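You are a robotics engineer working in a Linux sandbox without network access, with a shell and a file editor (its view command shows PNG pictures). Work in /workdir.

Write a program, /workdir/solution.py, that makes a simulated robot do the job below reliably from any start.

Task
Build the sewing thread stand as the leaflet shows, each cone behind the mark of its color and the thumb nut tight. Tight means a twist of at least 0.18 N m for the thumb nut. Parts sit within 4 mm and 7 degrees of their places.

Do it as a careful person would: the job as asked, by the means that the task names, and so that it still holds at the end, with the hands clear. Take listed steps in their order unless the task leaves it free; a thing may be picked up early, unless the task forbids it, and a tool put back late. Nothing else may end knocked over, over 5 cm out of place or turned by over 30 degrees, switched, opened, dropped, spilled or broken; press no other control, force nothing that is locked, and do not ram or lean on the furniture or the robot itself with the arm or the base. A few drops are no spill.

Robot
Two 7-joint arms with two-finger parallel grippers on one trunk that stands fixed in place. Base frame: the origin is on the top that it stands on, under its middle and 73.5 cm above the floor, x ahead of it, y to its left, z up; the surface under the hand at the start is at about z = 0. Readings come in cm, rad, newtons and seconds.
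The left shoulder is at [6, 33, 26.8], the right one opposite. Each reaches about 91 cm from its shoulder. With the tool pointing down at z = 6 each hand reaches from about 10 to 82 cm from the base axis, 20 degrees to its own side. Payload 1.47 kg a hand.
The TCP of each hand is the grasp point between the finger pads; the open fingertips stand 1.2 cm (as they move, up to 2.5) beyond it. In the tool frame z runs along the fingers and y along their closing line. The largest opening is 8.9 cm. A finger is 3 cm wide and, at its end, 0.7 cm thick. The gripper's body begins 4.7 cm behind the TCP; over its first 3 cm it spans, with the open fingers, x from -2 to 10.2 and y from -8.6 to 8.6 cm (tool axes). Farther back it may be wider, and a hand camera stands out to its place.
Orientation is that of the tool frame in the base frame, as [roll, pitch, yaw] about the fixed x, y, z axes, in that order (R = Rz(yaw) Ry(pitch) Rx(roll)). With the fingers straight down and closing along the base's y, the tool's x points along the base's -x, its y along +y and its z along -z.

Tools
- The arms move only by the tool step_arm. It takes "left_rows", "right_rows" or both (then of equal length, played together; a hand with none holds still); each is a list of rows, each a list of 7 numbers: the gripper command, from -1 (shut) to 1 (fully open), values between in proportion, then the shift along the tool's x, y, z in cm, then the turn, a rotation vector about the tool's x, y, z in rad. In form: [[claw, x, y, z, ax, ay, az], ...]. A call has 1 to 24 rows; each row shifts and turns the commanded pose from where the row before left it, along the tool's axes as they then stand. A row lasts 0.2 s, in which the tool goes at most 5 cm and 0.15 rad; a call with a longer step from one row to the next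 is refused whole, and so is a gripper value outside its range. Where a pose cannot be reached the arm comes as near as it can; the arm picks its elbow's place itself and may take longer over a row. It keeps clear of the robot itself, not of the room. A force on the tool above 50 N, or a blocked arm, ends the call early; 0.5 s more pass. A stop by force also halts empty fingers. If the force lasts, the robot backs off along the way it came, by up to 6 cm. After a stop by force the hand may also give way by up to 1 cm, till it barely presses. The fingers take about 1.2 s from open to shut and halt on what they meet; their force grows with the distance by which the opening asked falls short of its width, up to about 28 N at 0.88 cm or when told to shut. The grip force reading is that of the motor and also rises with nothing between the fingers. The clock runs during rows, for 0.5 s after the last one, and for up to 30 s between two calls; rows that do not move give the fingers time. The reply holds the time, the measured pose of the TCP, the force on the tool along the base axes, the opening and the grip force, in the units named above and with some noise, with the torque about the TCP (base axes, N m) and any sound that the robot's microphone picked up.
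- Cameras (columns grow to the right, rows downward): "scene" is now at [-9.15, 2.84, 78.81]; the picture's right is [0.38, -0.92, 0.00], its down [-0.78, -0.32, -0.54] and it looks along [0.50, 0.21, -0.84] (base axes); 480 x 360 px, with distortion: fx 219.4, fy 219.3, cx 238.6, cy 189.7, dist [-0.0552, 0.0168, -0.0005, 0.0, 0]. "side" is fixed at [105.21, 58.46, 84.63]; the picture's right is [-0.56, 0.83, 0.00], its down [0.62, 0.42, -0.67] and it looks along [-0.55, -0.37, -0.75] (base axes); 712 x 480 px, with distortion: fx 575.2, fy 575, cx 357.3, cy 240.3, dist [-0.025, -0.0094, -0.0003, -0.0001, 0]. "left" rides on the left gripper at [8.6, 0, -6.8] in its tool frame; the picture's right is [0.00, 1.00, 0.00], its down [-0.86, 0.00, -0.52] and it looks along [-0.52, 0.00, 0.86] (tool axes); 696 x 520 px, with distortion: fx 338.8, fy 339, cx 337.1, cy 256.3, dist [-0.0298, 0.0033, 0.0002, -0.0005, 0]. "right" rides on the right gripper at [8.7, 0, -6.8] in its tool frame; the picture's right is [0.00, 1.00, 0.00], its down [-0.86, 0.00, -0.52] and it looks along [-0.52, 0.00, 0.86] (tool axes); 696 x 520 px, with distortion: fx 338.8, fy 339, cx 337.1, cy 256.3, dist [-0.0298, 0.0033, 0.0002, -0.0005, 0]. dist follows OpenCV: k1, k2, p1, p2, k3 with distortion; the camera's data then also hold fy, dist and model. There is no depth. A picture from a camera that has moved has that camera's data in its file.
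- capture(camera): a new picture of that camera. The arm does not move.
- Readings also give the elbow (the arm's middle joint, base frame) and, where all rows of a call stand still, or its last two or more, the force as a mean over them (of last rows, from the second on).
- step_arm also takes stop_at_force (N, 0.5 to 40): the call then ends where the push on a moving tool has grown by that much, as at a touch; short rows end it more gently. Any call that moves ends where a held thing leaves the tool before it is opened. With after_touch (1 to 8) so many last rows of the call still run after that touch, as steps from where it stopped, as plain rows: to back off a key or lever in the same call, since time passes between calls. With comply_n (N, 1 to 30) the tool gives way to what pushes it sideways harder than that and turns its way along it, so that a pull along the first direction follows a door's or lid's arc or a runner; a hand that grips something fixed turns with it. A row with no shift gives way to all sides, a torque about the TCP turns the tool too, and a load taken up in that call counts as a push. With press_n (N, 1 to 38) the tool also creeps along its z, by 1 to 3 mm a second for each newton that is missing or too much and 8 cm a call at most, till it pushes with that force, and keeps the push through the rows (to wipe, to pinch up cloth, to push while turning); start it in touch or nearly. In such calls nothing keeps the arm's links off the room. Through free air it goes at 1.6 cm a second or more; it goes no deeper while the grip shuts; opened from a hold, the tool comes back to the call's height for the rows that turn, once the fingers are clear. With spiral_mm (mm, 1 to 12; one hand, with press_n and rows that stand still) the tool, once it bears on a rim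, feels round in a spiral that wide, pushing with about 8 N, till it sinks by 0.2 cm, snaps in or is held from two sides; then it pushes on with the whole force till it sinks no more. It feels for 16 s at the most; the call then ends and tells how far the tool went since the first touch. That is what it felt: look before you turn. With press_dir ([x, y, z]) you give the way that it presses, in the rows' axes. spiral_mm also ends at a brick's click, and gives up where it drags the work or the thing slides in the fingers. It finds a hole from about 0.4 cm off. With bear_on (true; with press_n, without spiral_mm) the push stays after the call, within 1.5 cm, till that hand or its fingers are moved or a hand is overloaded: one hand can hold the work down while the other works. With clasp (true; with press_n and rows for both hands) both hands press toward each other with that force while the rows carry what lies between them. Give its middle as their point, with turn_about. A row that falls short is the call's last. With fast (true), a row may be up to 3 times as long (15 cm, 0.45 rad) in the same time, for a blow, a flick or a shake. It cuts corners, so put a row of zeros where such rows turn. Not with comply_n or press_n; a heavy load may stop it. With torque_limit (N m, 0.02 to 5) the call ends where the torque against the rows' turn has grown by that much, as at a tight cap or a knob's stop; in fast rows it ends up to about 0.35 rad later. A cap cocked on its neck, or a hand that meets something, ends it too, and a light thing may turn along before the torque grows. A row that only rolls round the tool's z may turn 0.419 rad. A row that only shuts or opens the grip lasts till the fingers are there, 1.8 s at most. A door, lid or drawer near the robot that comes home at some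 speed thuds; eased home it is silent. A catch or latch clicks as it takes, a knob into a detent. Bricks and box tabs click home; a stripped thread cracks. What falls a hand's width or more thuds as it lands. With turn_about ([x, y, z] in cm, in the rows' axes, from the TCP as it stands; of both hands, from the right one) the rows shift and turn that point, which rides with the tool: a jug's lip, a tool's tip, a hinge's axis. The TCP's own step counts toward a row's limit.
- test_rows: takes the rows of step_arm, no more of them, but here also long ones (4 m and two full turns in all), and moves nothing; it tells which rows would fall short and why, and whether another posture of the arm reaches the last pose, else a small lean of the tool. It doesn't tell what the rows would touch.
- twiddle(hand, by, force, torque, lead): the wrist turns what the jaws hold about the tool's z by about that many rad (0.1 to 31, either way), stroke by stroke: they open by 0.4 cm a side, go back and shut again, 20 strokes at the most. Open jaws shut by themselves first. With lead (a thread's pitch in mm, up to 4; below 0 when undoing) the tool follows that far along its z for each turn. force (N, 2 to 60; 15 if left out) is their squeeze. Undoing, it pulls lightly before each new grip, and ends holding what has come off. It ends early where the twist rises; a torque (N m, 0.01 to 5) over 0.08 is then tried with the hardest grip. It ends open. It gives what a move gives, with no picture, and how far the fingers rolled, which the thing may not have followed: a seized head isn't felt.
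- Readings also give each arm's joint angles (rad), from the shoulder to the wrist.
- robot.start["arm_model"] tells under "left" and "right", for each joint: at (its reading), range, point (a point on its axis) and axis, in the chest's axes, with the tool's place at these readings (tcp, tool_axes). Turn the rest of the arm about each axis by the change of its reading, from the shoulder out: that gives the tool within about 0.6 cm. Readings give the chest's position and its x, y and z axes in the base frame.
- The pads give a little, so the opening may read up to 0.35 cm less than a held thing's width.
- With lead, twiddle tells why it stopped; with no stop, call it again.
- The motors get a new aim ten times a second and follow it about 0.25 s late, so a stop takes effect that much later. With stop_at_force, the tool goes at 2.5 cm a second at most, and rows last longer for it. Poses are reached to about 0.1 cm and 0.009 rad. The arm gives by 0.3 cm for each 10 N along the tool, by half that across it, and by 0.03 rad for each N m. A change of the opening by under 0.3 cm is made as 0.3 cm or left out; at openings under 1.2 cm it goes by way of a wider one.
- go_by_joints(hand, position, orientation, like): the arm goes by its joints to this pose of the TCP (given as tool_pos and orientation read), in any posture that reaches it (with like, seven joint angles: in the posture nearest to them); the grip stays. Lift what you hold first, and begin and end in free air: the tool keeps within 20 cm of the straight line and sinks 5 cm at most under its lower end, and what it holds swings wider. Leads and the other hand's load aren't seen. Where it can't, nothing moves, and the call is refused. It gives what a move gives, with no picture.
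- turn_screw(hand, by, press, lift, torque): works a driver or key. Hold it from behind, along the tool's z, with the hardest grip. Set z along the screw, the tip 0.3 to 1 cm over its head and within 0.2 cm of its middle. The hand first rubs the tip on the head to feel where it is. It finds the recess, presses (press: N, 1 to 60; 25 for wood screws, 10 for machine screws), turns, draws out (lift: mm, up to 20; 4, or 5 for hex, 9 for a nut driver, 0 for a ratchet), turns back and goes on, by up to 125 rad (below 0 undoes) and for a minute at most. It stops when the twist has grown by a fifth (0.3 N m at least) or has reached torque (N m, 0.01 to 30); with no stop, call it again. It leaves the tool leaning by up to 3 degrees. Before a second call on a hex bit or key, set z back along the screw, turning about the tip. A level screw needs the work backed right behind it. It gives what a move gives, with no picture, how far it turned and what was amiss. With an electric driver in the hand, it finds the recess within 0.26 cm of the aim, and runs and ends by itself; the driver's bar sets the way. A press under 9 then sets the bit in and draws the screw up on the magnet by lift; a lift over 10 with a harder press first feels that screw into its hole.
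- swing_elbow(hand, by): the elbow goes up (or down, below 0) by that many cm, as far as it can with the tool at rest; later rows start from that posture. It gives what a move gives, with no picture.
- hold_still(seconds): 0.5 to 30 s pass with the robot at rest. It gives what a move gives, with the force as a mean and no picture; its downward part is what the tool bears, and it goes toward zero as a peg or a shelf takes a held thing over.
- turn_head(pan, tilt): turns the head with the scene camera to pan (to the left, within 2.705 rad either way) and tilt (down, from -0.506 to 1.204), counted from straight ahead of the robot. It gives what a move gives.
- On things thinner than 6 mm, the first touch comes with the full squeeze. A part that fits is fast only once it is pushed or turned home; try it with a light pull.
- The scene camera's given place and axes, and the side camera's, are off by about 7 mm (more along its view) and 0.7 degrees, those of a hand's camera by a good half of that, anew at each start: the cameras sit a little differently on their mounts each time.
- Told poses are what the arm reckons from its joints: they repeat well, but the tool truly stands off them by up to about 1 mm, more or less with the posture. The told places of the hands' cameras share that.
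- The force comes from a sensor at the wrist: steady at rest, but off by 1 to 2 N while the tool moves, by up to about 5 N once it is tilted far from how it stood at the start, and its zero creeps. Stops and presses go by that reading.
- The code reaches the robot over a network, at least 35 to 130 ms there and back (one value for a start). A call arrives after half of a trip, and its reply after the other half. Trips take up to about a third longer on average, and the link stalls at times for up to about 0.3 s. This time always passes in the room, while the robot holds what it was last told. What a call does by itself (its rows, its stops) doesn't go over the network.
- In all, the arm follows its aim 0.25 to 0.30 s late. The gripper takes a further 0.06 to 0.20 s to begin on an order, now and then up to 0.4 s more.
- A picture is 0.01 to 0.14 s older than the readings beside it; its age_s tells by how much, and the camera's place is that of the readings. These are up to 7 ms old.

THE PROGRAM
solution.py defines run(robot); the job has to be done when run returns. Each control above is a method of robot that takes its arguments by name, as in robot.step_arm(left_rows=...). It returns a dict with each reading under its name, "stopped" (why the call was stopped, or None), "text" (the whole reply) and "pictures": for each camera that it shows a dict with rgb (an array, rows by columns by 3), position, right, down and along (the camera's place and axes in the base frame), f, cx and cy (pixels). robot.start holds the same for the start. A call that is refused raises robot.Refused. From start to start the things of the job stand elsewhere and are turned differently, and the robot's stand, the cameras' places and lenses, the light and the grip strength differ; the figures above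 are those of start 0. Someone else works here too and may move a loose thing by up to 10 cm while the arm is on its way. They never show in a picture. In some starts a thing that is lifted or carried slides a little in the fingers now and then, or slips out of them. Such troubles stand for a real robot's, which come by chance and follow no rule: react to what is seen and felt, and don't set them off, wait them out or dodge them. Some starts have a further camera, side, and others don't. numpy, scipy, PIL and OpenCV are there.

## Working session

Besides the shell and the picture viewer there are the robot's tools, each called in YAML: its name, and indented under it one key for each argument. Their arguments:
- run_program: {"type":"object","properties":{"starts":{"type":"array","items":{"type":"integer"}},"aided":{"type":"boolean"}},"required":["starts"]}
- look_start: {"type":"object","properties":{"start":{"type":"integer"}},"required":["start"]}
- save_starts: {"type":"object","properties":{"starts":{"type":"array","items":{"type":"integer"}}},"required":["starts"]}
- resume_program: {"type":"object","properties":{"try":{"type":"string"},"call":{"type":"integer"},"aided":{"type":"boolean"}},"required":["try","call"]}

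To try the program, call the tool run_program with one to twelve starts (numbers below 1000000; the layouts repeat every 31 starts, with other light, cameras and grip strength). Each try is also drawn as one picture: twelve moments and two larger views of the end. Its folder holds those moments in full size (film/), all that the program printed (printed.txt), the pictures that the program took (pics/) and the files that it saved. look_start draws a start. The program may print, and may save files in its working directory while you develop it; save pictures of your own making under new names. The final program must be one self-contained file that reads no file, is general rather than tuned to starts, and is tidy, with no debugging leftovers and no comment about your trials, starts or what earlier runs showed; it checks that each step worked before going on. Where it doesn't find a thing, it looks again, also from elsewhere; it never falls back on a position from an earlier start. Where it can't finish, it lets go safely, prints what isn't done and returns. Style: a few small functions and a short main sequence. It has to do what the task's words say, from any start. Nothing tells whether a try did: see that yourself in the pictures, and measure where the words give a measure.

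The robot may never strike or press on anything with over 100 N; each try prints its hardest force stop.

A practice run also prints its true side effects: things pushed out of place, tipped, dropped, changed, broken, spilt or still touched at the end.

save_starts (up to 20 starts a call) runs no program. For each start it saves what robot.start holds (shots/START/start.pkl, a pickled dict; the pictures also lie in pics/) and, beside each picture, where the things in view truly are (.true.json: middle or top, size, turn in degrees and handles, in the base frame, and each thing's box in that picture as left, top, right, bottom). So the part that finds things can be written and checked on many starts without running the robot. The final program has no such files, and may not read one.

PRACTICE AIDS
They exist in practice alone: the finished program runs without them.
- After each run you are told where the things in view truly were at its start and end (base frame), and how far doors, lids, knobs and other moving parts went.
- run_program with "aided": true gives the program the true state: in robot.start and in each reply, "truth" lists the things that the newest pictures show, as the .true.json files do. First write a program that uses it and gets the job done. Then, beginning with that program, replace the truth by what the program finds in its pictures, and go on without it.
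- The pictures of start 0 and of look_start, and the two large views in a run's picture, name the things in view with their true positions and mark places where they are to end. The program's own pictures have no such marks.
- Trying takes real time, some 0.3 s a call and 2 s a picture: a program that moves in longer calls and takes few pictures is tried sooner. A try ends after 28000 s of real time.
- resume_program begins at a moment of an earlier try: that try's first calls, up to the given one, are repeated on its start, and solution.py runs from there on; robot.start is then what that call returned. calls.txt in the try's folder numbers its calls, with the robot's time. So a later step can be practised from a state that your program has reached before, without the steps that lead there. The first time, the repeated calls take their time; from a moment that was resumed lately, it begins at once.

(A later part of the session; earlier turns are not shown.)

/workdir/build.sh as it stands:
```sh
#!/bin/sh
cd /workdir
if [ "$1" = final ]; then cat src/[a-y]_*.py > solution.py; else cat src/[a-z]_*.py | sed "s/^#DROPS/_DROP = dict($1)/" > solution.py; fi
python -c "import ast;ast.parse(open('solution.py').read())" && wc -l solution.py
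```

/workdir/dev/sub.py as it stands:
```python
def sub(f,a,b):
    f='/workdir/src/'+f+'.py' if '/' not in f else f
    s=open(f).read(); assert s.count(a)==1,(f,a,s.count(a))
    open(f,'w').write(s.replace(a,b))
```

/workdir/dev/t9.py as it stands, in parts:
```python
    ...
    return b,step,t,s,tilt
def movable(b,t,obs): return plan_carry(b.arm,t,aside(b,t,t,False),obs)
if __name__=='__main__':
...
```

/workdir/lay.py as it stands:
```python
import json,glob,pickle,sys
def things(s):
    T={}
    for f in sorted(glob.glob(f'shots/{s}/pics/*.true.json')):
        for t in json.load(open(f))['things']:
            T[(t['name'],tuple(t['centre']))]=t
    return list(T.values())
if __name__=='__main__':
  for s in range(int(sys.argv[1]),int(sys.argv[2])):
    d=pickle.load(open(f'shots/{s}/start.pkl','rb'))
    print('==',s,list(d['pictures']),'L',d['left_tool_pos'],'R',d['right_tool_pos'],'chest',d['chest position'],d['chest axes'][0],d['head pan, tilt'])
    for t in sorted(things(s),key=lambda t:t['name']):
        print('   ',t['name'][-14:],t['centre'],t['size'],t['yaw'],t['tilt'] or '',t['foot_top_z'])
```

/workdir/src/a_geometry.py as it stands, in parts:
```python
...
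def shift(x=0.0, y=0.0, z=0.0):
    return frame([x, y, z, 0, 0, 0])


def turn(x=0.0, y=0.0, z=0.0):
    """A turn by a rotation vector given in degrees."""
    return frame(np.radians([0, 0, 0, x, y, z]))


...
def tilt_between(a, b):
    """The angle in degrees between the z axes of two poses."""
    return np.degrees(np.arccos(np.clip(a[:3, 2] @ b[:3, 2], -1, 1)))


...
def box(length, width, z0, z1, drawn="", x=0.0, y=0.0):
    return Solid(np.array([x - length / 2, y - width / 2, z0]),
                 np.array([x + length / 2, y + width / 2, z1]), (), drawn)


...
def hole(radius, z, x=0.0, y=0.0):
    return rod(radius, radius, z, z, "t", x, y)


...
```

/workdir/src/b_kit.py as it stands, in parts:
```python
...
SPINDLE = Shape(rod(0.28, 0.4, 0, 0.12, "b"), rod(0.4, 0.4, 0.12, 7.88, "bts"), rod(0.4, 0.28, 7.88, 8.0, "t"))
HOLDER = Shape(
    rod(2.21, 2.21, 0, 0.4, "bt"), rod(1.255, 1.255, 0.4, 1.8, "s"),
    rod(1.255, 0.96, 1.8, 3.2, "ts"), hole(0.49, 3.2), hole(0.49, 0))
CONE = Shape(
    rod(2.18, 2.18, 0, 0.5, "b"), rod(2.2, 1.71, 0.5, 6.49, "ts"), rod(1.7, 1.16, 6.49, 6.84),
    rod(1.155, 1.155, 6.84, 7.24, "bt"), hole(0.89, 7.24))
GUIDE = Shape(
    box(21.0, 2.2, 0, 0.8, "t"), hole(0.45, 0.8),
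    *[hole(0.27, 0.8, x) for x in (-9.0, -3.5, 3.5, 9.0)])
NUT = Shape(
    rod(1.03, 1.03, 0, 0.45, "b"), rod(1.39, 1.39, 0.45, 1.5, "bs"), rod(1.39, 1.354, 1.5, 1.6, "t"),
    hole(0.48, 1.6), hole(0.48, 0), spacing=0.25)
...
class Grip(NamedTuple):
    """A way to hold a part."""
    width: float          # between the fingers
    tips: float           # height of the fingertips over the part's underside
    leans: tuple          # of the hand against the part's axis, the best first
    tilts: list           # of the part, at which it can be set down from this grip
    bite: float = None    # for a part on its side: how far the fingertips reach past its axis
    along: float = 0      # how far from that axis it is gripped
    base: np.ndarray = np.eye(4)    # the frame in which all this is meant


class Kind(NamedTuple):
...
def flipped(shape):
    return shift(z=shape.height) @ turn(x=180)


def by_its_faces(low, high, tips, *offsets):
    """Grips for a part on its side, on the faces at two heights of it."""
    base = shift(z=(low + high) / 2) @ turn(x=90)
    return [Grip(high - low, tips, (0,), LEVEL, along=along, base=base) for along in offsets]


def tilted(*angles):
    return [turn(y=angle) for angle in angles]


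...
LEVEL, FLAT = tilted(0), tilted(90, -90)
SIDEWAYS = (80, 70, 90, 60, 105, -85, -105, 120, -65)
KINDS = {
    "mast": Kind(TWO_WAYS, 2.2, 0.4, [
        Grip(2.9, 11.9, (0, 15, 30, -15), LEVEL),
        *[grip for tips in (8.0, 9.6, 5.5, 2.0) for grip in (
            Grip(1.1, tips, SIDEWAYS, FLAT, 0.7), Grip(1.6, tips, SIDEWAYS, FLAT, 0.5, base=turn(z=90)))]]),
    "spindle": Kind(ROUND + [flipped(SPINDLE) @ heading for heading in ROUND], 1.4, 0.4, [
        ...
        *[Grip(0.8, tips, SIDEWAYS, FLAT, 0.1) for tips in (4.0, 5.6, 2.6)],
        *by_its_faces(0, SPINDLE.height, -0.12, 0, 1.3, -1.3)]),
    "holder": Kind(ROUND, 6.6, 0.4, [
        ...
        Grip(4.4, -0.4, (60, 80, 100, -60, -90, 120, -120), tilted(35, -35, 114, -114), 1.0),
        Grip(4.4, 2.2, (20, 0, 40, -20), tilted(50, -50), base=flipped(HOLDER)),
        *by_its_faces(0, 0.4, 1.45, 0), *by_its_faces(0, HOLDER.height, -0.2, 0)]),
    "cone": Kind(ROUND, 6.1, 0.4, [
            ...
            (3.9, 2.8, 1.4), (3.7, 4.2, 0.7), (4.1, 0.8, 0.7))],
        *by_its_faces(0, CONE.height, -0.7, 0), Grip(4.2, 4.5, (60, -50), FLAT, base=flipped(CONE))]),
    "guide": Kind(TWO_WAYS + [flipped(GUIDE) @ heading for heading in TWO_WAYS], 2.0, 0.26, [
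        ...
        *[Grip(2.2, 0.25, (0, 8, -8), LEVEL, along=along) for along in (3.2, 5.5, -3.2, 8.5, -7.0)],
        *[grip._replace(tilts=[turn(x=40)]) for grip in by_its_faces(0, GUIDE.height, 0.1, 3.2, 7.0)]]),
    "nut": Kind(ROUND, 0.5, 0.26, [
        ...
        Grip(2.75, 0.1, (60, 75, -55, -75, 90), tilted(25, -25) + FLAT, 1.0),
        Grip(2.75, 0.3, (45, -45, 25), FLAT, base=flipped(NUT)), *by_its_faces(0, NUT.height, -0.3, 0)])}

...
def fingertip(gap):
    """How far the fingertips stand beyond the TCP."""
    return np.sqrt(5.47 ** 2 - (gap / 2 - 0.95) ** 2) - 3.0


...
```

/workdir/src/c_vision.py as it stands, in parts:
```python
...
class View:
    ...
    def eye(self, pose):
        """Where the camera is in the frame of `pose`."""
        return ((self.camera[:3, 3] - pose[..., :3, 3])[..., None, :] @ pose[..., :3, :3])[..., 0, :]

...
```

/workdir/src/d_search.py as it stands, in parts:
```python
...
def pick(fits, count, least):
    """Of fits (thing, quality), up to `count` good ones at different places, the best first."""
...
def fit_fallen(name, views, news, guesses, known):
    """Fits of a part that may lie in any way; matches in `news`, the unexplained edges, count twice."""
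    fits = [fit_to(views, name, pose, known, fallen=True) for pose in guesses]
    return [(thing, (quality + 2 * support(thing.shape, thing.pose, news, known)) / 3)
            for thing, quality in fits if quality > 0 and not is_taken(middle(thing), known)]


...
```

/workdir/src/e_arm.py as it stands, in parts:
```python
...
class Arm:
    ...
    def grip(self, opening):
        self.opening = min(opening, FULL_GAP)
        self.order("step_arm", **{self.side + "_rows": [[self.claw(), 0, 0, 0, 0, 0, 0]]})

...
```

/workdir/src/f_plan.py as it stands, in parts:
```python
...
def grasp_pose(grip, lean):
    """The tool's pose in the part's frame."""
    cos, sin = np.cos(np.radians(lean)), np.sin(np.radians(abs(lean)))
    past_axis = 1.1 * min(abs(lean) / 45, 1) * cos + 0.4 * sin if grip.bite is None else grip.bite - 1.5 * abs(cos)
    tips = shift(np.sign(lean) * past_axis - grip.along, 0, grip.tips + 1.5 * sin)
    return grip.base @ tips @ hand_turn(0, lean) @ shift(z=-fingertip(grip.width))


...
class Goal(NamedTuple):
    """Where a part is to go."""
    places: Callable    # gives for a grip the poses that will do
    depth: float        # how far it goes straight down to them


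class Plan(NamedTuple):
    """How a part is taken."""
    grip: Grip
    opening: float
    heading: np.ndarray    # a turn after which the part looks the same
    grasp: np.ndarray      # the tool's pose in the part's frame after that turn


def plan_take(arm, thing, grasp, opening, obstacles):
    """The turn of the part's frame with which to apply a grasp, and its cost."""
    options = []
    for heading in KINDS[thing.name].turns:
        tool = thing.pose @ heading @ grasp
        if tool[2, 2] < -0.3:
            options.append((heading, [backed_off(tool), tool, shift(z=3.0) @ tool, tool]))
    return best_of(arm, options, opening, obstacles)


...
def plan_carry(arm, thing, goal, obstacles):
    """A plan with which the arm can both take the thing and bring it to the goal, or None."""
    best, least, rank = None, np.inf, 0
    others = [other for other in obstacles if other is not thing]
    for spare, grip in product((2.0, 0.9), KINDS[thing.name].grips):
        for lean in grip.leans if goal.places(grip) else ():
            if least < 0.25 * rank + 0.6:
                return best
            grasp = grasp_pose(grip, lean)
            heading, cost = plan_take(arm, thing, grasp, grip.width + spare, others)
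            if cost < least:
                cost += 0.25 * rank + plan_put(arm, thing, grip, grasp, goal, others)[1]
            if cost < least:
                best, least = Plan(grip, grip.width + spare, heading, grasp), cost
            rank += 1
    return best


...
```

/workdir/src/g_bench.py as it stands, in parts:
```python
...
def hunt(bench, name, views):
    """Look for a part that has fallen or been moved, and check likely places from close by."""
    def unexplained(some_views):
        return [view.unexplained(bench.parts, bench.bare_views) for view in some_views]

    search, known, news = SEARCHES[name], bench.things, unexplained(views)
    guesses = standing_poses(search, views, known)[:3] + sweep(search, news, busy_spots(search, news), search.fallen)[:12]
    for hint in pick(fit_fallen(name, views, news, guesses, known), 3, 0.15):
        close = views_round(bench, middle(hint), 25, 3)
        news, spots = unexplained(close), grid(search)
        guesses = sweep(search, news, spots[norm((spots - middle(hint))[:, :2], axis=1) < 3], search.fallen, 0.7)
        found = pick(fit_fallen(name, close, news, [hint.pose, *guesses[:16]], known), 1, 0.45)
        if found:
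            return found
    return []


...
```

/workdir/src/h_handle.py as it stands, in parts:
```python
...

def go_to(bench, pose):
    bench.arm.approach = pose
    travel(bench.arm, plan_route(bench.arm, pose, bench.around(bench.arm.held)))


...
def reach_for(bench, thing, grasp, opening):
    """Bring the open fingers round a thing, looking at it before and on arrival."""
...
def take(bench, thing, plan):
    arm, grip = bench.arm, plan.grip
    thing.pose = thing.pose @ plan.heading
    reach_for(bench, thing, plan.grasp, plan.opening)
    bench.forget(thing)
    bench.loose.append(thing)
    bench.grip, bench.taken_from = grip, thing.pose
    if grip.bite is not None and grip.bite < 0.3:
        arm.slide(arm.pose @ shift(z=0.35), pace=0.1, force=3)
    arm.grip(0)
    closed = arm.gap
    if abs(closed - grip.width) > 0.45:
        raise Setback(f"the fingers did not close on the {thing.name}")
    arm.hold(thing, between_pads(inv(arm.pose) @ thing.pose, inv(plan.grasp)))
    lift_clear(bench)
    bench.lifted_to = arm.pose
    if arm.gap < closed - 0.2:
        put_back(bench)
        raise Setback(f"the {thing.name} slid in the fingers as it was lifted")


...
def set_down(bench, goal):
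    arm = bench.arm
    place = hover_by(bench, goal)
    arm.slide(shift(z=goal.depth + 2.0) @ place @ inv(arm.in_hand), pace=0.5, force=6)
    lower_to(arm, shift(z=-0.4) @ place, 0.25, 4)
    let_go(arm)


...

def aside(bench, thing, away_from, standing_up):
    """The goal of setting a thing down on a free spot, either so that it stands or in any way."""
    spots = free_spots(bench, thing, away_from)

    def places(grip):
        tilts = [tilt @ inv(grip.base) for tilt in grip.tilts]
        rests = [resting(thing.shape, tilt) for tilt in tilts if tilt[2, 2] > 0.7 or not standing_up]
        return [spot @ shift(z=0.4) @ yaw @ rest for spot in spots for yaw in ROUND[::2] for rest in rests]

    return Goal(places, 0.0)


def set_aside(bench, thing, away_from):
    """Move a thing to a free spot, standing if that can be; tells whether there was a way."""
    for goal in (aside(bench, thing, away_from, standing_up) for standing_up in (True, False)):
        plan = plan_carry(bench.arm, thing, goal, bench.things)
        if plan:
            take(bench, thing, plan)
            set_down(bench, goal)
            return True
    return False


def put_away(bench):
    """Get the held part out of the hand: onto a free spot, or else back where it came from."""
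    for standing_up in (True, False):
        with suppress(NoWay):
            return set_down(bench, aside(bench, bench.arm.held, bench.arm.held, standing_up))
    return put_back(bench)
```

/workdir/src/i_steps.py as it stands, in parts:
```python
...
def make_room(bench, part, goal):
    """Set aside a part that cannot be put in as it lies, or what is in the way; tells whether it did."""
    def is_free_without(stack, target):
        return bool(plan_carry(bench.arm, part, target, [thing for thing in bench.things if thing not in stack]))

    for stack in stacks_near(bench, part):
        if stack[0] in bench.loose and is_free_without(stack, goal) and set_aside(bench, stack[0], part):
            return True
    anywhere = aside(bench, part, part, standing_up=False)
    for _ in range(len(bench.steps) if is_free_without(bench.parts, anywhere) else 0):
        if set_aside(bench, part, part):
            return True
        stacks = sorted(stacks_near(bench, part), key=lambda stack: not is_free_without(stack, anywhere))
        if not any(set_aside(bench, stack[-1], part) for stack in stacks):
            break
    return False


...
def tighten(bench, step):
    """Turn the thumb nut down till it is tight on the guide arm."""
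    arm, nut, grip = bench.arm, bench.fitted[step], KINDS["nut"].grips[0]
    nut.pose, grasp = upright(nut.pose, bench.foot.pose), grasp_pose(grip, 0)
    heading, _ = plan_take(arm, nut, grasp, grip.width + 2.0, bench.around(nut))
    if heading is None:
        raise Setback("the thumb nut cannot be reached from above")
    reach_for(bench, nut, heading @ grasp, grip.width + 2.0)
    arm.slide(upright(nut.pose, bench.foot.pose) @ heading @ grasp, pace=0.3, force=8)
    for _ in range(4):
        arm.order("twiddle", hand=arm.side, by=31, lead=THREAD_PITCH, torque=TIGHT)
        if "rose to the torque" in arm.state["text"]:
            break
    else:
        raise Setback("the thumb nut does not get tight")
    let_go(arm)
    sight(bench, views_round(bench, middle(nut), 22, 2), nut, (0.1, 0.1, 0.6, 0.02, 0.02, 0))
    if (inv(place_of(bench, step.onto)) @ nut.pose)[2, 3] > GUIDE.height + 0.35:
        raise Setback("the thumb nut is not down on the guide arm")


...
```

```bash
cd /workdir && python - <<'E'
exec(open('/workdir/dev/sub.py').read())
sub('b_kit','''    box(21.0, 2.2, 0, 0.8, "t"), hole(0.45, 0.8),
    *[hole(0.27, 0.8, x) for x in (-9.0, -3.5, 3.5, 9.0)])''','''    box(21.0, 2.2, 0, 0.8, "bts"), hole(0.45, 0), hole(0.45, 0.8),
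    *[hole(0.27, z, x) for z in (0, 0.8) for x in (-9.0, -3.5, 3.5, 9.0)])''')
E
(OMP_NUM_THREADS=1 timeout 560 python dev/t9.py mast 40 > /tmp/m.txt &  OMP_NUM_THREADS=1 timeout 560 python dev/t9.py guide 50 > /tmp/g.txt; wait); cat /tmp/m.txt /tmp/g.txt
```

```text
2 lay 25 mast tilt 87 [-3.7 -9.9  0.3] axis [-1.  -0.1  0.1] NONE 1s
13 lay 27 mast tilt 87 [ 16.8 -13.3   0.3] axis [ 1.  -0.2  0.1] NONE 1s
mast {'aside': 3, 'NONE': 2, 'direct': 35}
3 lay 25 guide tilt 0 [-6.9 -7.1  1.8] axis [0. 0. 1.] spindles 1s
4 lay 22 guide tilt 0 [  5.6 -11.1   0.2] axis [0. 1. 0.] NONE 0s
7 lay 29 guide tilt 0 [-6.8  5.2  1.1] axis [-0.2  1.   0. ] cones 1s
15 lay 28 guide tilt 0 [ 9.6 -6.   2.5] axis [-0.7  0.7  0. ] cones 1s
19 lay 18 guide tilt 0 [ 4.1 -4.5  2.5] axis [0.4 0.9 0. ] NONE 0s
20 lay 27 guide tilt 0 [-4.8 -6.7  1.8] axis [0. 0. 1.] spindles 1s
42 lay 2 guide tilt 0 [-0.6  3.2  1.8] axis [0. 0. 1.] cones 1s
47 lay 3 guide tilt 0 [ 8.6 -3.8  2.5] axis [ 0.6 -0.8  0. ] cones 1s
49 lay 1 guide tilt 0 [  5.3 -13.7  -0.5] axis [0. 0. 1.] NONE 0s
guide {'direct': 21, 'aside': 20, 'spindles': 2, 'NONE': 3, 'cones': 4}
```

```bash
cd /workdir && python - <<'E'
exec(open('/workdir/dev/sub.py').read())
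sub('b_kit','''    base: np.ndarray = np.eye(4)    # the frame in which all this is meant
''','''    base: np.ndarray = np.eye(4)     # the frame in which all this is meant
    slant: np.ndarray = np.eye(4)    # by which the part turns as the fingers close on it
''')
sub('b_kit','''def by_its_faces(low, high, tips, *offsets):
    """Grips for a part on its side, on the faces at two heights of it."""
    base = shift(z=(low + high) / 2) @ turn(x=90)
    return [Grip(high - low, tips, (0,), LEVEL, along=along, base=base) for along in offsets]
''','''def by_its_faces(low, high, tips, along=0):
    """A grip for a part on its side, on the faces at two heights of it."""
    return Grip(high - low, tips, (0,), LEVEL, along=along, base=shift(z=(low + high) / 2) @ turn(x=90))
''')
sub('b_kit','''        *[grip for tips in (8.0, 9.6, 5.5, 2.0) for grip in (
            Grip(1.1, tips, SIDEWAYS, FLAT, 0.7), Grip(1.6, tips, SIDEWAYS, FLAT, 0.5, base=turn(z=90)))]]),''',
'''        *[Grip(width, tips, SIDEWAYS, FLAT, bite - 0.02 * abs(slant), base=turn(z=face), slant=turn(z=slant))
          for slant in (0, 18, -18) for tips in (8.0, 9.6, 5.5, 2.0)
          for width, bite, face in ((1.1, 0.7, 0), (1.6, 0.5, 90))]]),''')
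sub('b_kit','*by_its_faces(0, SPINDLE.height, -0.12, 0, 1.3, -1.3)]','*[by_its_faces(0, SPINDLE.height, -0.12, along) for along in (0, 1.3, -1.3)]]')
sub('b_kit','*by_its_faces(0, 0.4, 1.45, 0), *by_its_faces(0, HOLDER.height, -0.2, 0)]','by_its_faces(0, 0.4, 1.45), by_its_faces(0, HOLDER.height, -0.2)]')
sub('b_kit','*by_its_faces(0, CONE.height, -0.7, 0),','by_its_faces(0, CONE.height, -0.7),')
sub('b_kit','*by_its_faces(0, NUT.height, -0.3, 0)]','by_its_faces(0, NUT.height, -0.3)]')
sub('b_kit','''        *[grip._replace(tilts=[turn(x=40)]) for grip in by_its_faces(0, GUIDE.height, 0.1, 3.2, 7.0)]]),''',
'''        *[Grip(2.2, 0.25, leans, LEVEL, along=along) for along, leans in BY_AN_END],
        *[by_its_faces(0, GUIDE.height, 0.1, along)._replace(leans=leans, tilts=[turn(x=40)], slant=turn(x=slant))
          for slant in (0, 18, -18) for along, leans in [(3.2, (0,)), (7.0, (0,)), *BY_AN_END]]]),''')
sub('b_kit','''KINDS = {''','''BY_AN_END = [(9.7, (20, 35, 50)), (-9.7, (-20, -35, -50))]
KINDS = {''')
sub('f_plan','''    heading: np.ndarray    # a turn after which the part looks the same
''','''    heading: np.ndarray    # a turn after which the part looks the same, and the grip's slant
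''')
sub('f_plan','''def plan_take(arm, thing, grasp, opening, obstacles):
    """The turn of the part's frame with which to apply a grasp, and its cost."""
    options = []
    for heading in KINDS[thing.name].turns:''','''def plan_take(arm, thing, grip, grasp, opening, obstacles):
    """The turn of the part's frame with which to apply a grasp, and its cost."""
    options = []
    for heading in KINDS[thing.name].turns @ grip.slant:''')
sub('f_plan','plan_take(arm, thing, grasp, grip.width + spare, others)','plan_take(arm, thing, grip, grasp, grip.width + spare, others)')
sub('i_steps','plan_take(arm, nut, grasp, grip.width + 2.0','plan_take(arm, nut, grip, grasp, grip.width + 2.0')
sub('h_handle','''    thing.pose = thing.pose @ plan.heading
    reach_for(bench, thing, plan.grasp, plan.opening)
''','''    reach_for(bench, thing, plan.heading @ plan.grasp, plan.opening)
    thing.pose = thing.pose @ plan.heading
''')
E
(OMP_NUM_THREADS=1 timeout 560 python dev/t9.py mast 100 > /tmp/m.txt; OMP_NUM_THREADS=1 timeout 200 python dev/t9.py nut 40 >> /tmp/m.txt) &  OMP_NUM_THREADS=1 timeout 560 python dev/t9.py guide 100 > /tmp/g.txt; wait; cat /tmp/m.txt /tmp/g.txt
```

```text
2 lay 25 mast tilt 87 [-3.7 -9.9  0.3] axis [-1.  -0.1  0.1] NONE 2s
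63 lay 14 mast tilt 87 [16.7 -9.7  0.3] axis [-1.  -0.   0.1] NONE 2s
76 lay 17 mast tilt 87 [-13.   -9.8   0.3] axis [-1.  -0.1  0.1] cones 2s
87 lay 19 mast tilt 87 [-2.4 -9.9  0.3] axis [-1.  -0.   0.1] NONE 2s
89 lay 26 mast tilt 87 [ -6.9 -10.1   0.3] axis [-1.   0.   0.1] NONE 2s
mast {'direct': 88, 'NONE': 4, 'aside': 7, 'cones': 1}
0 lay 26 nut tilt 90 [10.7  6.1  1.3] axis [-0.1 -1.   0. ] spindles 3s
2 lay 25 nut tilt 180 [3.4 2.  2.2] axis [ 0.  0. -1.] NONE 5s
3 lay 25 nut tilt 90 [  8.  -11.5   0.4] axis [-0.8  0.6  0. ] mast 3s
4 lay 22 nut tilt 180 [0.4 7.5 0.8] axis [ 0.  0. -1.] NONE 12s
5 lay 20 nut tilt 180 [10.5 -2.7  2.2] axis [-0.  0. -1.] NONE 4s
6 lay 13 nut tilt 90 [-5.3 -5.9  2.7] axis [-0.7  0.7  0. ] mast 3s
7 lay 29 nut tilt 180 [-6.8  5.2  0.8] axis [-0. -0. -1.] NONE 5s
9 lay 13 nut tilt 180 [7.3 6.1 0.8] axis [ 0. -0. -1.] NONE 7s
10 lay 24 nut tilt 90 [  0.4 -11.    0.4] axis [ 0.5 -0.9  0. ] mast 2s
14 lay 4 nut tilt 180 [-4.7  1.5  2.2] axis [ 0. -0. -1.] NONE 5s
15 lay 28 nut tilt 180 [10.7 -6.4  2.2] axis [-0.  0. -1.] NONE 10s
16 lay 16 nut tilt 90 [ -2.4 -11.9   0.4] axis [-0.6  0.8  0. ] mast 2s
17 lay 22 nut tilt 180 [-11.5  -1.7   2.2] axis [-0.  0. -1.] NONE 7s
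18 lay 27 nut tilt 90 [ -0.8 -11.3   0.4] axis [-0.4  0.9  0. ] mast 2s
19 lay 18 nut tilt 90 [14.5 -8.   1.3] axis [0.9 0.4 0. ] NONE 1s
20 lay 27 nut tilt 0 [ -1.3 -11.3  -0.1] axis [0. 0. 1.] mast 4s
21 lay 9 nut tilt 180 [3.6 1.6 2.2] axis [ 0.  0. -1.] NONE 5s
22 lay 23 nut tilt 90 [-10.2 -12.1   0.4] axis [-0.6 -0.8  0. ] mast 3s
23 lay 1 nut tilt 180 [  4.8 -11.2  -0.1] axis [ 0.  0. -1.] NONE 3s
26 lay 26 nut tilt 90 [  1.8 -10.1   0.4] axis [-1. -0.  0.] all 2s
27 lay 0 nut tilt 180 [ -6.3 -11.3  -0.1] axis [-0.  0. -1.] NONE 3s
28 lay 20 nut tilt 90 [-15.3  -6.8   1.3] axis [ 1.  -0.3  0. ] mast 5s
30 lay 3 nut tilt 0 [ -2.4 -12.   -0.1] axis [0. 0. 1.] mast 7s
31 lay 17 nut tilt 180 [-14.7   0.8   0.8] axis [-0.  0. -1.] NONE 6s
32 lay 27 nut tilt 180 [6.3 7.4 0.8] axis [-0. -0. -1.] NONE 11s
34 lay 1 nut tilt 180 [0.7 7.2 0.8] axis [ 0. -0. -1.] NONE 12s
37 lay 4 nut tilt 180 [-6.2 -4.1  2.2] axis [ 0.  0. -1.] NONE 5s
38 lay 7 nut tilt 180 [-2.1 -3.3  2.2] axis [ 0.  0. -1.] NONE 3s
39 lay 30 nut tilt 90 [  1.3 -11.    0.4] axis [-0.3  0.9  0. ] NONE 0s
nut {'spindles': 1, 'aside': 2, 'NONE': 18, 'mast': 9, 'direct': 9, 'all': 1}
4 lay 22 guide tilt 0 [  5.6 -11.1   0.2] axis [0. 1. 0.] cones 2s
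19 lay 18 guide tilt 0 [ 4.1 -4.5  2.5] axis [0.4 0.9 0. ] cones 3s
42 lay 2 guide tilt 0 [-0.6  3.2  1.8] axis [0. 0. 1.] cones 1s
49 lay 1 guide tilt 0 [  5.3 -13.7  -0.5] axis [0. 0. 1.] NONE 1s
82 lay 22 guide tilt 0 [ 15.4 -10.8  -0.5] axis [0. 0. 1.] NONE 1s
guide {'direct': 59, 'aside': 36, 'cones': 3, 'NONE': 2}
```

```bash
cd /workdir && python - <<'E'
exec(open('/workdir/dev/sub.py').read())
sub('b_kit','''    base: np.ndarray = np.eye(4)     # the frame in which all this is meant
    slant: np.ndarray = np.eye(4)    # by which the part turns as the fingers close on it
''','''    base: np.ndarray = np.eye(4)    # the frame in which all this is meant
''')
sub('b_kit','''        *[Grip(width, tips, SIDEWAYS, FLAT, bite - 0.02 * abs(slant), base=turn(z=face), slant=turn(z=slant))
          for slant in (0, 18, -18) for tips in (8.0, 9.6, 5.5, 2.0)
          for width, bite, face in ((1.1, 0.7, 0), (1.6, 0.5, 90))]]),''','''        *[Grip(width, tips, SIDEWAYS, FLAT, bite, base=turn(z=face))
          for tips in (8.0, 9.6, 5.5, 2.0) for width, bite, face in ((1.1, 0.7, 0), (1.6, 0.5, 90))]]),''')
sub('b_kit','''._replace(leans=leans, tilts=[turn(x=40)], slant=turn(x=slant))
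          for slant in (0, 18, -18) for along, leans in''','''._replace(leans=leans, tilts=[turn(x=40)])
          for along, leans in''')
sub('b_kit','''        Grip(2.75, 0.3, (45, -45, 25), FLAT, base=flipped(NUT)), by_its_faces(0, NUT.height, -0.3)]''',
'''        Grip(2.75, 0.3, (58, 52), FLAT, 1.5, base=flipped(NUT)), by_its_faces(0, NUT.height, -0.3),
        Grip(2.75, 0.25, (0, 15, -15, 30, 45), LEVEL, base=flipped(NUT))]''')
sub('b_kit','Grip(4.4, 2.2, (20, 0, 40, -20), tilted(50, -50), base=flipped(HOLDER))','Grip(4.4, 2.2, (20, 0, 40, -20), tilted(50, -50, 0), base=flipped(HOLDER))')
sub('b_kit','Grip(4.2, 4.5, (60, -50), FLAT, base=flipped(CONE))','Grip(4.2, 4.5, (60, -50, 20, 0), FLAT + LEVEL, base=flipped(CONE))')
sub('f_plan','''    depth: float        # how far it goes straight down to them
''','''    depth: float        # how far it goes straight down to them
    slants: tuple = (0,)    # by which the fingers may be askew, so that they turn the part as they close
''')
sub('f_plan','''def plan_take(arm, thing, grip, grasp, opening, obstacles):
    """The turn of the part's frame with which to apply a grasp, and its cost."""
    options = []
    for heading in KINDS[thing.name].turns @ grip.slant:''','''def plan_take(arm, thing, grasp, opening, obstacles, slant=0):
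    """The turn of the part's frame with which to apply a grasp, and its cost."""
    options, pads = [], grasp @ shift(z=fingertip(opening) - 0.5)
    for heading in KINDS[thing.name].turns @ pads @ turn(x=slant) @ inv(pads):''')
sub('f_plan','''    for spare, grip in product((2.0, 0.9), KINDS[thing.name].grips):
''','''    for slant, spare, grip in product(goal.slants, (2.0, 0.9), KINDS[thing.name].grips):
''')
sub('f_plan','''            grasp = grasp_pose(grip, lean)
            heading, cost = plan_take(arm, thing, grip, grasp, grip.width + spare, others)''','''            dip = ((grip.width + spare) / 2 + 0.75) * np.sin(np.radians(abs(slant)))
            grasp = grasp_pose(grip, lean) @ shift(z=min(0, 0.15 - dip))
            heading, cost = plan_take(arm, thing, grasp, grip.width + spare, others, slant)''')
sub('f_plan','''        for lean in grip.leans if goal.places(grip) else ():''','''        for lean in grip.leans if goal.places(grip) and not (slant and spare > 1) else ():''')
sub('i_steps','plan_take(arm, nut, grip, grasp, grip.width + 2.0','plan_take(arm, nut, grasp, grip.width + 2.0')
sub('h_handle','''def aside(bench, thing, away_from, standing_up):
    """The goal of setting a thing down on a free spot, either so that it stands or in any way."""
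''','''def aside(bench, thing, away_from, most_tilt):
    """The goal of setting a thing down on a free spot, tilted by `most_tilt` degrees at the most."""
''')
sub('h_handle','if tilt[2, 2] > 0.7 or not standing_up]','if tilt_between(tilt, np.eye(4)) <= most_tilt]')
sub('h_handle','    return Goal(places, 0.0)','    return Goal(places, 0.0, (0, 10, -10, 18, -18) if most_tilt == ANY_WAY else (0,))')
sub('h_handle','for goal in (aside(bench, thing, away_from, standing_up) for standing_up in (True, False)):','for goal in (aside(bench, thing, away_from, tilt) for tilt in (STANDING, LYING, ANY_WAY)):')
sub('h_handle','''    for standing_up in (True, False):
        with suppress(NoWay):
            return set_down(bench, aside(bench, bench.arm.held, bench.arm.held, standing_up))''','''    for tilt in (STANDING, LYING, ANY_WAY):
        with suppress(NoWay):
            return set_down(bench, aside(bench, bench.arm.held, bench.arm.held, tilt))''')
sub('h_handle','''def go_to(bench, pose):''','''STANDING, LYING, ANY_WAY = 45, 135, 180    # tilts at which a part is set aside


def go_to(bench, pose):''')
sub('i_steps','aside(bench, part, part, standing_up=False)','aside(bench, part, part, ANY_WAY)')
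sub('/workdir/dev/t9.py','aside(b,t,t,False)','aside(b,t,t,ANY_WAY)')
E
(OMP_NUM_THREADS=1 timeout 560 python dev/t9.py nut 40 > /tmp/m.txt) &  (OMP_NUM_THREADS=1 timeout 270 python dev/t9.py mast 100 > /tmp/g.txt; OMP_NUM_THREADS=1 timeout 290 python dev/t9.py guide 100 >> /tmp/g.txt); wait; cat /tmp/m.txt /tmp/g.txt
```

```text
3 lay 25 nut tilt 90 [  8.  -11.5   0.4] axis [-0.8  0.6  0. ] mast 4s
5 lay 20 nut tilt 180 [10.5 -2.7  2.2] axis [-0.  0. -1.] holders 7s
6 lay 13 nut tilt 90 [-5.3 -5.9  2.7] axis [-0.7  0.7  0. ] mast 5s
10 lay 24 nut tilt 90 [  0.4 -11.    0.4] axis [ 0.5 -0.9  0. ] mast 4s
14 lay 4 nut tilt 180 [-4.7  1.5  2.2] axis [ 0. -0. -1.] cones 6s
16 lay 16 nut tilt 90 [ -2.4 -11.9   0.4] axis [-0.6  0.8  0. ] mast 4s
18 lay 27 nut tilt 90 [ -0.8 -11.3   0.4] axis [-0.4  0.9  0. ] mast 4s
19 lay 18 nut tilt 90 [14.5 -8.   1.3] axis [0.9 0.4 0. ] NONE 3s
20 lay 27 nut tilt 0 [ -1.3 -11.3  -0.1] axis [0. 0. 1.] mast 8s
21 lay 9 nut tilt 180 [3.6 1.6 2.2] axis [ 0.  0. -1.] cones 8s
22 lay 23 nut tilt 90 [-10.2 -12.1   0.4] axis [-0.6 -0.8  0. ] mast 4s
26 lay 26 nut tilt 90 [  1.8 -10.1   0.4] axis [-1. -0.  0.] mast 4s
30 lay 3 nut tilt 0 [ -2.4 -12.   -0.1] axis [0. 0. 1.] mast 10s
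37 lay 4 nut tilt 180 [-6.2 -4.1  2.2] axis [ 0.  0. -1.] holders 7s
38 lay 7 nut tilt 180 [-2.1 -3.3  2.2] axis [ 0.  0. -1.] spindles 8s
39 lay 30 nut tilt 90 [  1.3 -11.    0.4] axis [-0.3  0.9  0. ] all 4s
nut {'aside': 15, 'mast': 9, 'holders': 2, 'direct': 9, 'cones': 2, 'NONE': 1, 'spindles': 1, 'all': 1}
63 lay 14 mast tilt 87 [16.7 -9.7  0.3] axis [-1.  -0.   0.1] NONE 3s
87 lay 19 mast tilt 87 [-2.4 -9.9  0.3] axis [-1.  -0.   0.1] NONE 3s
89 lay 26 mast tilt 87 [ -6.9 -10.1   0.3] axis [-1.   0.   0.1] NONE 3s
mast {'aside': 16, 'direct': 81, 'NONE': 3}
4 lay 22 guide tilt 0 [  5.6 -11.1   0.2] axis [0. 1. 0.] mast 3s
19 lay 18 guide tilt 0 [ 4.1 -4.5  2.5] axis [0.4 0.9 0. ] cones 2s
42 lay 2 guide tilt 0 [-0.6  3.2  1.8] axis [0. 0. 1.] cones 1s
guide {'direct': 58, 'aside': 39, 'mast': 1, 'cones': 2}
```

```bash
cd /workdir && python - <<'E'
exec(open('/workdir/dev/sub.py').read())
sub('g_bench','''        found = pick(fit_fallen(name, close, news, [hint.pose, *guesses[:16]], known), 1, 0.45)
''','''        fits = fit_fallen(name, close, news, [hint.pose, *guesses[:16]], known)
        fits += fit_fallen(name, close, news, 4 * [best.pose for best in pick(fits, 1, 0.3)], known)
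        found = pick(fits, 1, 0.45)
''')
E
./build.sh 'nut=(1.0,1),guide=(0.6,1),mast=(0.4,1),cone=(0.12,1),seed=3'; OMP_NUM_THREADS=1 timeout 500 python dev/t3.py '[0,4,6,8,11,15,28,29]'
```

```text
1826 solution.py
0  M 0 S 15 15 15 H 35 25 35 C 20 20 20 G 10 N -20 34s
4  M 0 S 15 15 15 H NONE(87,10) 25 25 C 20 20 20 G 10 N -20 34s
6  M 0 S 15 15 15 H 35 25 25 C 20 20 20 G 10 N -20 33s
8  M 0 S 15 15 15 H 25 25 25 C 20 20 20 G 10 N -20 25s
11  M 0 S 15 15 15 H 55 25 25 C 20 20 20 G 10 N -20 36s
15  M 15 S 15 15 15 H 25 25 25 C 20 20 20 G 10 N -10 26s
28  M 0 S 15 15 15 H NONE(86,7) 25 25 C 20 20 20 G 10 N -10 34s
29  M 0 S 15 15 15 H 25 25 25 C 30 20 20 G 10 N -20 30s
```

run_program:
  starts: [40,41,43,44,45,48]
  aided: true

```text
start 40: the program ran to its end; ended at 1684 s after 741 calls; force stops 0; side effects: none; picture: runs/017_start40/film.png
truly, at the start (base frame, cm): thread stand foot middle [50.8, 10.1, 2.7], turned 179.0 degrees; mast middle [67.8, 7.9, 8.7], turned 179.0 degrees; spindle middle [34.9, 18.7, 4.9], turned 179.0 degrees; cone holder middle [68.7, 33.6, 1.6], turned -164.0 degrees; red mini cone middle [26.6, 7.2, 4.5], turned -5.0 degrees; spindle middle [30.4, 18.8, 4.9], turned 179.0 degrees; cone holder middle [81.2, 6.4, 2.5], turned -178.0 degrees; yellow mini cone middle [74.8, 7.8, 4.5], turned 179.0 degrees; spindle middle [25.9, 18.8, 4.9], turned 179.0 degrees; cone holder middle [42.2, 31.9, 1.6], turned 14.0 degrees; blue mini cone middle [33.0, 8.3, 4.5], turned 179.0 degrees; guide arm middle [75.5, 22.8, 2.5], turned 179.0 degrees; thumb nut middle [20.4, 23.1, 1.7], turned 89.0 degrees; thread stand leaflet middle [49.3, -10.5, 13.3], turned -178.0 degrees; thread stand parts board middle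 [50.9, 15.6, 1.6], turned 179.0 degrees
truly, at the end (base frame, cm): thread stand foot middle [50.9, 10.1, 2.7], turned 179.0 degrees; mast middle [50.8, 6.3, 10.1], turned 179.0 degrees; spindle middle [50.9, 12.2, 6.3], turned -167.0 degrees; cone holder middle [42.4, 12.3, 5.3], turned -45.0 degrees; red mini cone middle [59.5, 12.1, 7.8], turned -125.0 degrees; spindle middle [42.4, 12.4, 6.3], turned -151.0 degrees; cone holder middle [59.5, 12.1, 5.3], turned 61.0 degrees; yellow mini cone middle [51.0, 12.1, 7.8], turned 115.0 degrees; spindle middle [59.4, 12.1, 6.3], turned 155.0 degrees; cone holder middle [50.9, 12.2, 5.3], turned -17.0 degrees; blue mini cone middle [42.3, 12.3, 7.8], turned 179.0 degrees; guide arm middle [50.9, 6.2, 16.2], turned 177.0 degrees; thumb nut middle [50.8, 6.3, 17.4], turned 155.0 degrees; thread stand leaflet middle [49.3, -10.5, 13.3], turned -178.0 degrees; thread stand parts board middle [50.9, 15.6, 1.6], turned 179.0 degrees
[152] Setback: the spindle slipped out.
[208] Setback: the spindle slipped out.
[370] TEST DROP cone [60. 18. 11.]
[371] Setback: the cone slipped out.
[531] Setback: the nut slipped out.
[585] Setback: no way to put the nut down.
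[590] TEST DROP nut [31.  1.  3.]
[591] Setback: the nut slipped out.
[592] Setback: no place to look from.
[657] Setback: the nut could not be taken as it lay, so room was made.
[741] The thread stand is built and its thumb nut is tight.

start 41: the program ran to its end; ended at 2814 s after 1286 calls; force stops 0; side effects: none; picture: runs/017_start41/film.png
truly, at the start (base frame, cm): thread stand foot middle [50.0, 10.6, 2.7], turned -180.0 degrees; mast middle [67.0, 8.5, 8.7], turned -180.0 degrees; spindle middle [34.0, 19.0, 4.9], turned -180.0 degrees; cone holder middle [64.7, 33.8, 1.6], turned -149.0 degrees; red mini cone middle [24.5, 8.5, 4.5], turned -180.0 degrees; spindle middle [29.5, 19.0, 4.9], turned -180.0 degrees; cone holder middle [84.4, 16.8, 2.5], turned -148.0 degrees; yellow mini cone middle [82.2, 8.3, 4.5], turned 39.0 degrees; spindle middle [25.0, 19.0, 4.9], turned -180.0 degrees; cone holder middle [39.7, 27.2, 2.5], turned -124.0 degrees; blue mini cone middle [32.7, 6.6, 4.5], turned -79.0 degrees; guide arm middle [74.5, 23.5, 2.5], turned -180.0 degrees; thumb nut middle [18.0, 22.0, 1.7], turned -180.0 degrees; thread stand leaflet middle [53.0, -9.7, 13.3], turned -178.0 degrees; thread stand parts board middle [50.0, 16.0, 1.6], turned -180.0 degrees
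truly, at the end (base frame, cm): thread stand foot middle [50.0, 10.6, 2.7], turned -180.0 degrees; mast middle [50.0, 6.7, 10.1], turned 0.0 degrees; spindle middle [50.0, 12.7, 6.3], turned -165.0 degrees; cone holder middle [41.6, 12.8, 5.3], turned -30.0 degrees; red mini cone middle [58.6, 12.8, 7.8], turned 15.0 degrees; spindle middle [41.5, 12.7, 6.3], turned -149.0 degrees; cone holder middle [58.6, 12.7, 5.3], turned 135.0 degrees; yellow mini cone middle [50.2, 12.7, 7.8], turned -90.0 degrees; spindle middle [58.5, 12.7, 6.3], turned -135.0 degrees; cone holder middle [50.1, 12.7, 5.3], turned -154.0 degrees; blue mini cone middle [41.6, 12.8, 7.8], turned 12.0 degrees; guide arm middle [50.1, 6.7, 16.2], turned -1.0 degrees; thumb nut middle [50.0, 6.7, 17.4], turned -157.0 degrees; thread stand leaflet middle [53.0, -9.7, 13.3], turned -177.0 degrees; thread stand parts board middle [50.0, 16.0, 1.6], turned -180.0 degrees
[70] TEST DROP mast [46.  3.  6.]
[71] Setback: the mast slipped out.
[296] Setback: the cone is not where it was.
[373] Setback: the left arm was stopped on its way.
[374] Setback: the cone slipped out.
[426] TEST DROP cone [36. 11. 10.]
[427] Setback: the cone slipped out.
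[477] Setback: the hand did not get to the cone.
[571] Setback: the guide slipped out.
[658] TEST DROP nut [34.  4. 16.]
[659] Setback: the nut slipped out.
[716] Setback: the guide slipped out.
[808] Setback: the fingers did not close on the nut.
[917] Setback: the fingers did not close on the nut.
[1032] Setback: the mast slipped out.
[1148] Setback: the nut could not be taken as it lay, so room was made.
[1286] The thread stand is built and its thumb nut is tight.

start 43: the program ran to its end; ended at 2175 s after 1026 calls; force stops 0; side effects: none; picture: runs/017_start43/film.png
truly, at the start (base frame, cm): thread stand foot middle [50.0, 10.5, 2.7], turned -180.0 degrees; mast middle [67.0, 8.5, 8.7], turned -180.0 degrees; spindle middle [34.0, 19.0, 4.9], turned -180.0 degrees; cone holder middle [78.3, 16.8, 2.5], turned 57.0 degrees; red mini cone middle [24.5, 8.5, 4.5], turned -180.0 degrees; spindle middle [29.5, 19.0, 4.9], turned -180.0 degrees; cone holder middle [64.2, 33.7, 1.6], turned -74.0 degrees; yellow mini cone middle [82.9, 7.8, 4.5], turned 170.0 degrees; spindle middle [25.0, 19.0, 4.9], turned -180.0 degrees; cone holder middle [33.4, 30.5, 1.6], turned 83.0 degrees; blue mini cone middle [32.2, 8.5, 4.5], turned -180.0 degrees; guide arm middle [74.5, 23.5, 2.5], turned -180.0 degrees; thumb nut middle [16.0, 14.9, 1.7], turned 128.0 degrees; thread stand leaflet middle [51.2, -11.9, 13.3], turned 170.0 degrees; thread stand parts board middle [50.0, 16.0, 1.6], turned -180.0 degrees
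truly, at the end (base frame, cm): thread stand foot middle [49.9, 10.5, 2.7], turned -180.0 degrees; mast middle [50.0, 6.6, 10.1], turned -180.0 degrees; spindle middle [49.9, 12.7, 6.3], turned -165.0 degrees; cone holder middle [58.4, 12.6, 5.3], turned -2.0 degrees; red mini cone middle [58.5, 12.7, 7.8], turned -147.0 degrees; spindle middle [41.4, 12.6, 6.3], turned -149.0 degrees; cone holder middle [41.4, 12.6, 5.3], turned 45.0 degrees; yellow mini cone middle [49.9, 12.7, 7.8], turned 94.0 degrees; spindle middle [58.4, 12.7, 6.3], turned -135.0 degrees; cone holder middle [49.9, 12.7, 5.3], turned 53.0 degrees; blue mini cone middle [41.3, 12.5, 7.8], turned 161.0 degrees; guide arm middle [50.0, 6.6, 16.2], turned 0.0 degrees; thumb nut middle [27.0, -17.1, 0.8], turned -168.0 degrees; thread stand parts board middle [49.9, 16.0, 1.6], turned -180.0 degrees; thread stand leaflet middle [51.2, -11.9, 13.3], turned 170.0 degrees
[274] TEST DROP cone [32. 10.  5.]
[275] Setback: the cone slipped out.
[350] Setback: the cone is not where it was.
[427] TEST DROP guide [73. 14. 12.]
[428] Setback: the guide slipped out.
[506] TEST DROP nut [29.  1. 13.]
[507] Setback: the nut slipped out.
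[556] Setback: the nut is not where it was.
[623] Setback: the nut is not where it was.
[672] Setback: the nut is not where it was.
[739] Setback: the nut is not where it was.
[788] Setback: the nut is not where it was.
[855] Setback: the nut is not where it was.
[922] Setback: the nut is not where it was.
[990] Setback: the fingers did not close on the nut.
[1024] Setback: the nut is not where it was.
[1026] Not done: the nut is not fitted; the stand is not known to be tight and whole.

start 44: the program ran to its end; ended at 1261 s after 558 calls; force stops 0; side effects: none; picture: runs/017_start44/film.png
truly, at the start (base frame, cm): thread stand foot middle [51.3, 9.4, 2.7], turned -180.0 degrees; mast middle [68.3, 7.5, 8.7], turned -180.0 degrees; spindle middle [35.2, 17.8, 4.9], turned -180.0 degrees; cone holder middle [86.4, 8.2, 2.5], turned 157.0 degrees; red mini cone middle [22.0, 6.5, 4.5], turned -104.0 degrees; spindle middle [30.7, 17.7, 4.9], turned -180.0 degrees; cone holder middle [64.4, 28.2, 2.1], turned 175.0 degrees; yellow mini cone middle [75.3, 7.5, 4.5], turned -180.0 degrees; spindle middle [26.2, 17.7, 4.9], turned -180.0 degrees; cone holder middle [36.2, 33.0, 1.6], turned -180.0 degrees; blue mini cone middle [33.5, 7.2, 4.5], turned -180.0 degrees; guide arm middle [75.7, 22.5, 2.5], turned -180.0 degrees; thumb nut middle [19.6, 14.6, 1.7], turned -78.0 degrees; thread stand leaflet middle [52.6, -10.1, 13.3], turned -178.0 degrees; thread stand parts board middle [51.2, 14.9, 1.6], turned -180.0 degrees
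truly, at the end (base frame, cm): thread stand foot middle [51.3, 9.4, 2.7], turned -180.0 degrees; mast middle [51.3, 5.6, 10.1], turned 179.0 degrees; spindle middle [51.2, 11.6, 6.3], turned -165.0 degrees; cone holder middle [59.7, 11.5, 5.3], turned 99.0 degrees; red mini cone middle [59.8, 11.5, 7.8], turned -44.0 degrees; spindle middle [42.7, 11.5, 6.3], turned -149.0 degrees; cone holder middle [51.2, 11.5, 5.3], turned -52.0 degrees; yellow mini cone middle [51.2, 11.6, 7.8], turned 91.0 degrees; spindle middle [59.8, 11.6, 6.3], turned -119.0 degrees; cone holder middle [42.7, 11.5, 5.3], turned -29.0 degrees; blue mini cone middle [42.8, 11.5, 7.8], turned -179.0 degrees; guide arm middle [51.4, 5.5, 16.2], turned 178.0 degrees; thumb nut middle [51.3, 5.6, 17.4], turned 156.0 degrees; thread stand leaflet middle [52.6, -10.1, 13.3], turned -178.0 degrees; thread stand parts board middle [51.2, 14.9, 1.6], turned -180.0 degrees
[367] TEST DROP nut [33. -1. 15.]
[368] Setback: the nut slipped out.
[422] Setback: no way to put the nut down.
[475] Setback: the nut could not be taken as it lay, so room was made.
[558] The thread stand is built and its thumb nut is tight.

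start 45: the program ran to its end; ended at 1015 s after 460 calls; force stops 0; side effects: none; picture: runs/017_start45/film.png
truly, at the start (base frame, cm): thread stand foot middle [50.0, 10.6, 2.7], turned -180.0 degrees; mast middle [67.0, 8.5, 8.7], turned -180.0 degrees; spindle middle [34.0, 19.0, 4.9], turned -180.0 degrees; cone holder middle [81.4, -3.6, 1.6], turned -100.0 degrees; red mini cone middle [24.5, 8.5, 4.5], turned -180.0 degrees; spindle middle [29.5, 19.0, 4.9], turned -180.0 degrees; cone holder middle [53.7, 25.5, 2.5], turned 120.0 degrees; yellow mini cone middle [74.6, 9.3, 4.5], turned -127.0 degrees; spindle middle [25.0, 19.0, 4.9], turned -180.0 degrees; cone holder middle [43.8, 31.7, 1.6], turned 135.0 degrees; blue mini cone middle [33.3, 9.0, 4.5], turned 25.0 degrees; guide arm middle [74.5, 23.5, 2.5], turned -180.0 degrees; thumb nut middle [20.0, 20.6, 1.7], turned -2.0 degrees; thread stand leaflet middle [48.1, -9.3, 13.3], turned 175.0 degrees; thread stand parts board middle [50.0, 16.0, 1.6], turned -180.0 degrees
truly, at the end (base frame, cm): thread stand foot middle [50.0, 10.6, 2.7], turned -180.0 degrees; mast middle [50.0, 6.7, 10.1], turned 179.0 degrees; spindle middle [50.0, 12.7, 6.3], turned -166.0 degrees; cone holder middle [58.5, 12.8, 5.3], turned -161.0 degrees; red mini cone middle [58.5, 12.8, 7.8], turned 14.0 degrees; spindle middle [41.5, 12.7, 6.3], turned -151.0 degrees; cone holder middle [50.0, 12.8, 5.3], turned 75.0 degrees; yellow mini cone middle [50.0, 12.8, 7.8], turned 158.0 degrees; spindle middle [58.5, 12.7, 6.3], turned -15.0 degrees; cone holder middle [41.6, 12.7, 5.3], turned -90.0 degrees; blue mini cone middle [41.5, 12.7, 7.8], turned -141.0 degrees; guide arm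 middle [49.9, 6.7, 16.2], turned 178.0 degrees; thumb nut middle [50.0, 6.7, 17.4], turned -93.0 degrees; thread stand leaflet middle [48.1, -9.3, 13.3], turned 175.0 degrees; thread stand parts board middle [50.0, 16.0, 1.6], turned -180.0 degrees
[364] TEST DROP nut [22. 18.  9.]
[365] Setback: the nut slipped out.
[460] The thread stand is built and its thumb nut is tight.

start 48: the program ran to its end; ended at 2136 s after 990 calls; force stops 0; side effects: none; picture: runs/017_start48/film.png
truly, at the start (base frame, cm): thread stand foot middle [50.0, 10.6, 2.7], turned -180.0 degrees; mast middle [67.0, 8.5, 8.7], turned -180.0 degrees; spindle middle [34.0, 19.0, 4.9], turned -180.0 degrees; cone holder middle [58.1, 21.4, 2.5], turned -175.0 degrees; red mini cone middle [24.5, 8.5, 4.5], turned -180.0 degrees; spindle middle [29.5, 19.0, 4.9], turned -180.0 degrees; cone holder middle [63.8, 31.8, 1.6], turned -132.0 degrees; yellow mini cone middle [74.3, 7.1, 4.5], turned -144.0 degrees; spindle middle [25.0, 19.0, 4.9], turned -180.0 degrees; cone holder middle [21.0, -6.1, 1.6], turned -113.0 degrees; blue mini cone middle [32.2, 8.5, 4.5], turned -180.0 degrees; guide arm middle [74.5, 23.5, 2.5], turned -180.0 degrees; thumb nut middle [18.0, 22.0, 1.7], turned -180.0 degrees; thread stand leaflet middle [51.5, -10.4, 13.3], turned 176.0 degrees; thread stand parts board middle [50.0, 16.0, 1.6], turned -180.0 degrees
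truly, at the end (base frame, cm): thread stand foot middle [49.1, 10.6, 2.7], turned 180.0 degrees; mast middle [49.1, 6.8, 10.1], turned 180.0 degrees; spindle middle [49.1, 12.8, 6.3], turned -165.0 degrees; cone holder middle [49.1, 12.8, 5.3], turned 141.0 degrees; red mini cone middle [57.7, 12.7, 7.8], turned 15.0 degrees; spindle middle [40.7, 12.8, 6.3], turned -150.0 degrees; cone holder middle [57.6, 12.8, 5.3], turned -164.0 degrees; yellow mini cone middle [49.1, 12.8, 7.8], turned 68.0 degrees; spindle middle [57.7, 12.8, 6.3], turned -136.0 degrees; cone holder middle [40.6, 12.8, 5.3], turned -83.0 degrees; blue mini cone middle [40.6, 12.7, 7.8], turned 15.0 degrees; guide arm middle [49.2, 6.8, 16.2], turned 0.0 degrees; thumb nut middle [7.3, 0.1, 0.8], turned 123.0 degrees; thread stand parts board middle [49.1, 16.1, 1.6], turned 180.0 degrees; thread stand leaflet middle [51.5, -10.4, 13.3], turned 176.0 degrees
[248] Setback: the cone is not where it was.
[376] TEST DROP guide [74. 18. 10.]
[377] Setback: the guide slipped out.
[460] TEST DROP nut [50.  9. 19.]
[461] Setback: the nut slipped out.
[527] Setback: the nut is not where it was.
[576] Setback: the nut is not where it was.
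[641] Setback: the hand did not get to the nut.
[695] Setback: the nut slipped out.
[762] Setback: the nut is not where it was.
[829] Setback: the nut is not where it was.
[887] Setback: the nut did not come up.
[939] Setback: the nut is not where it was.
[988] Setback: the nut is not where it was.
[990] Not done: the nut is not fitted; the stand is not known to be tight and whole.
```

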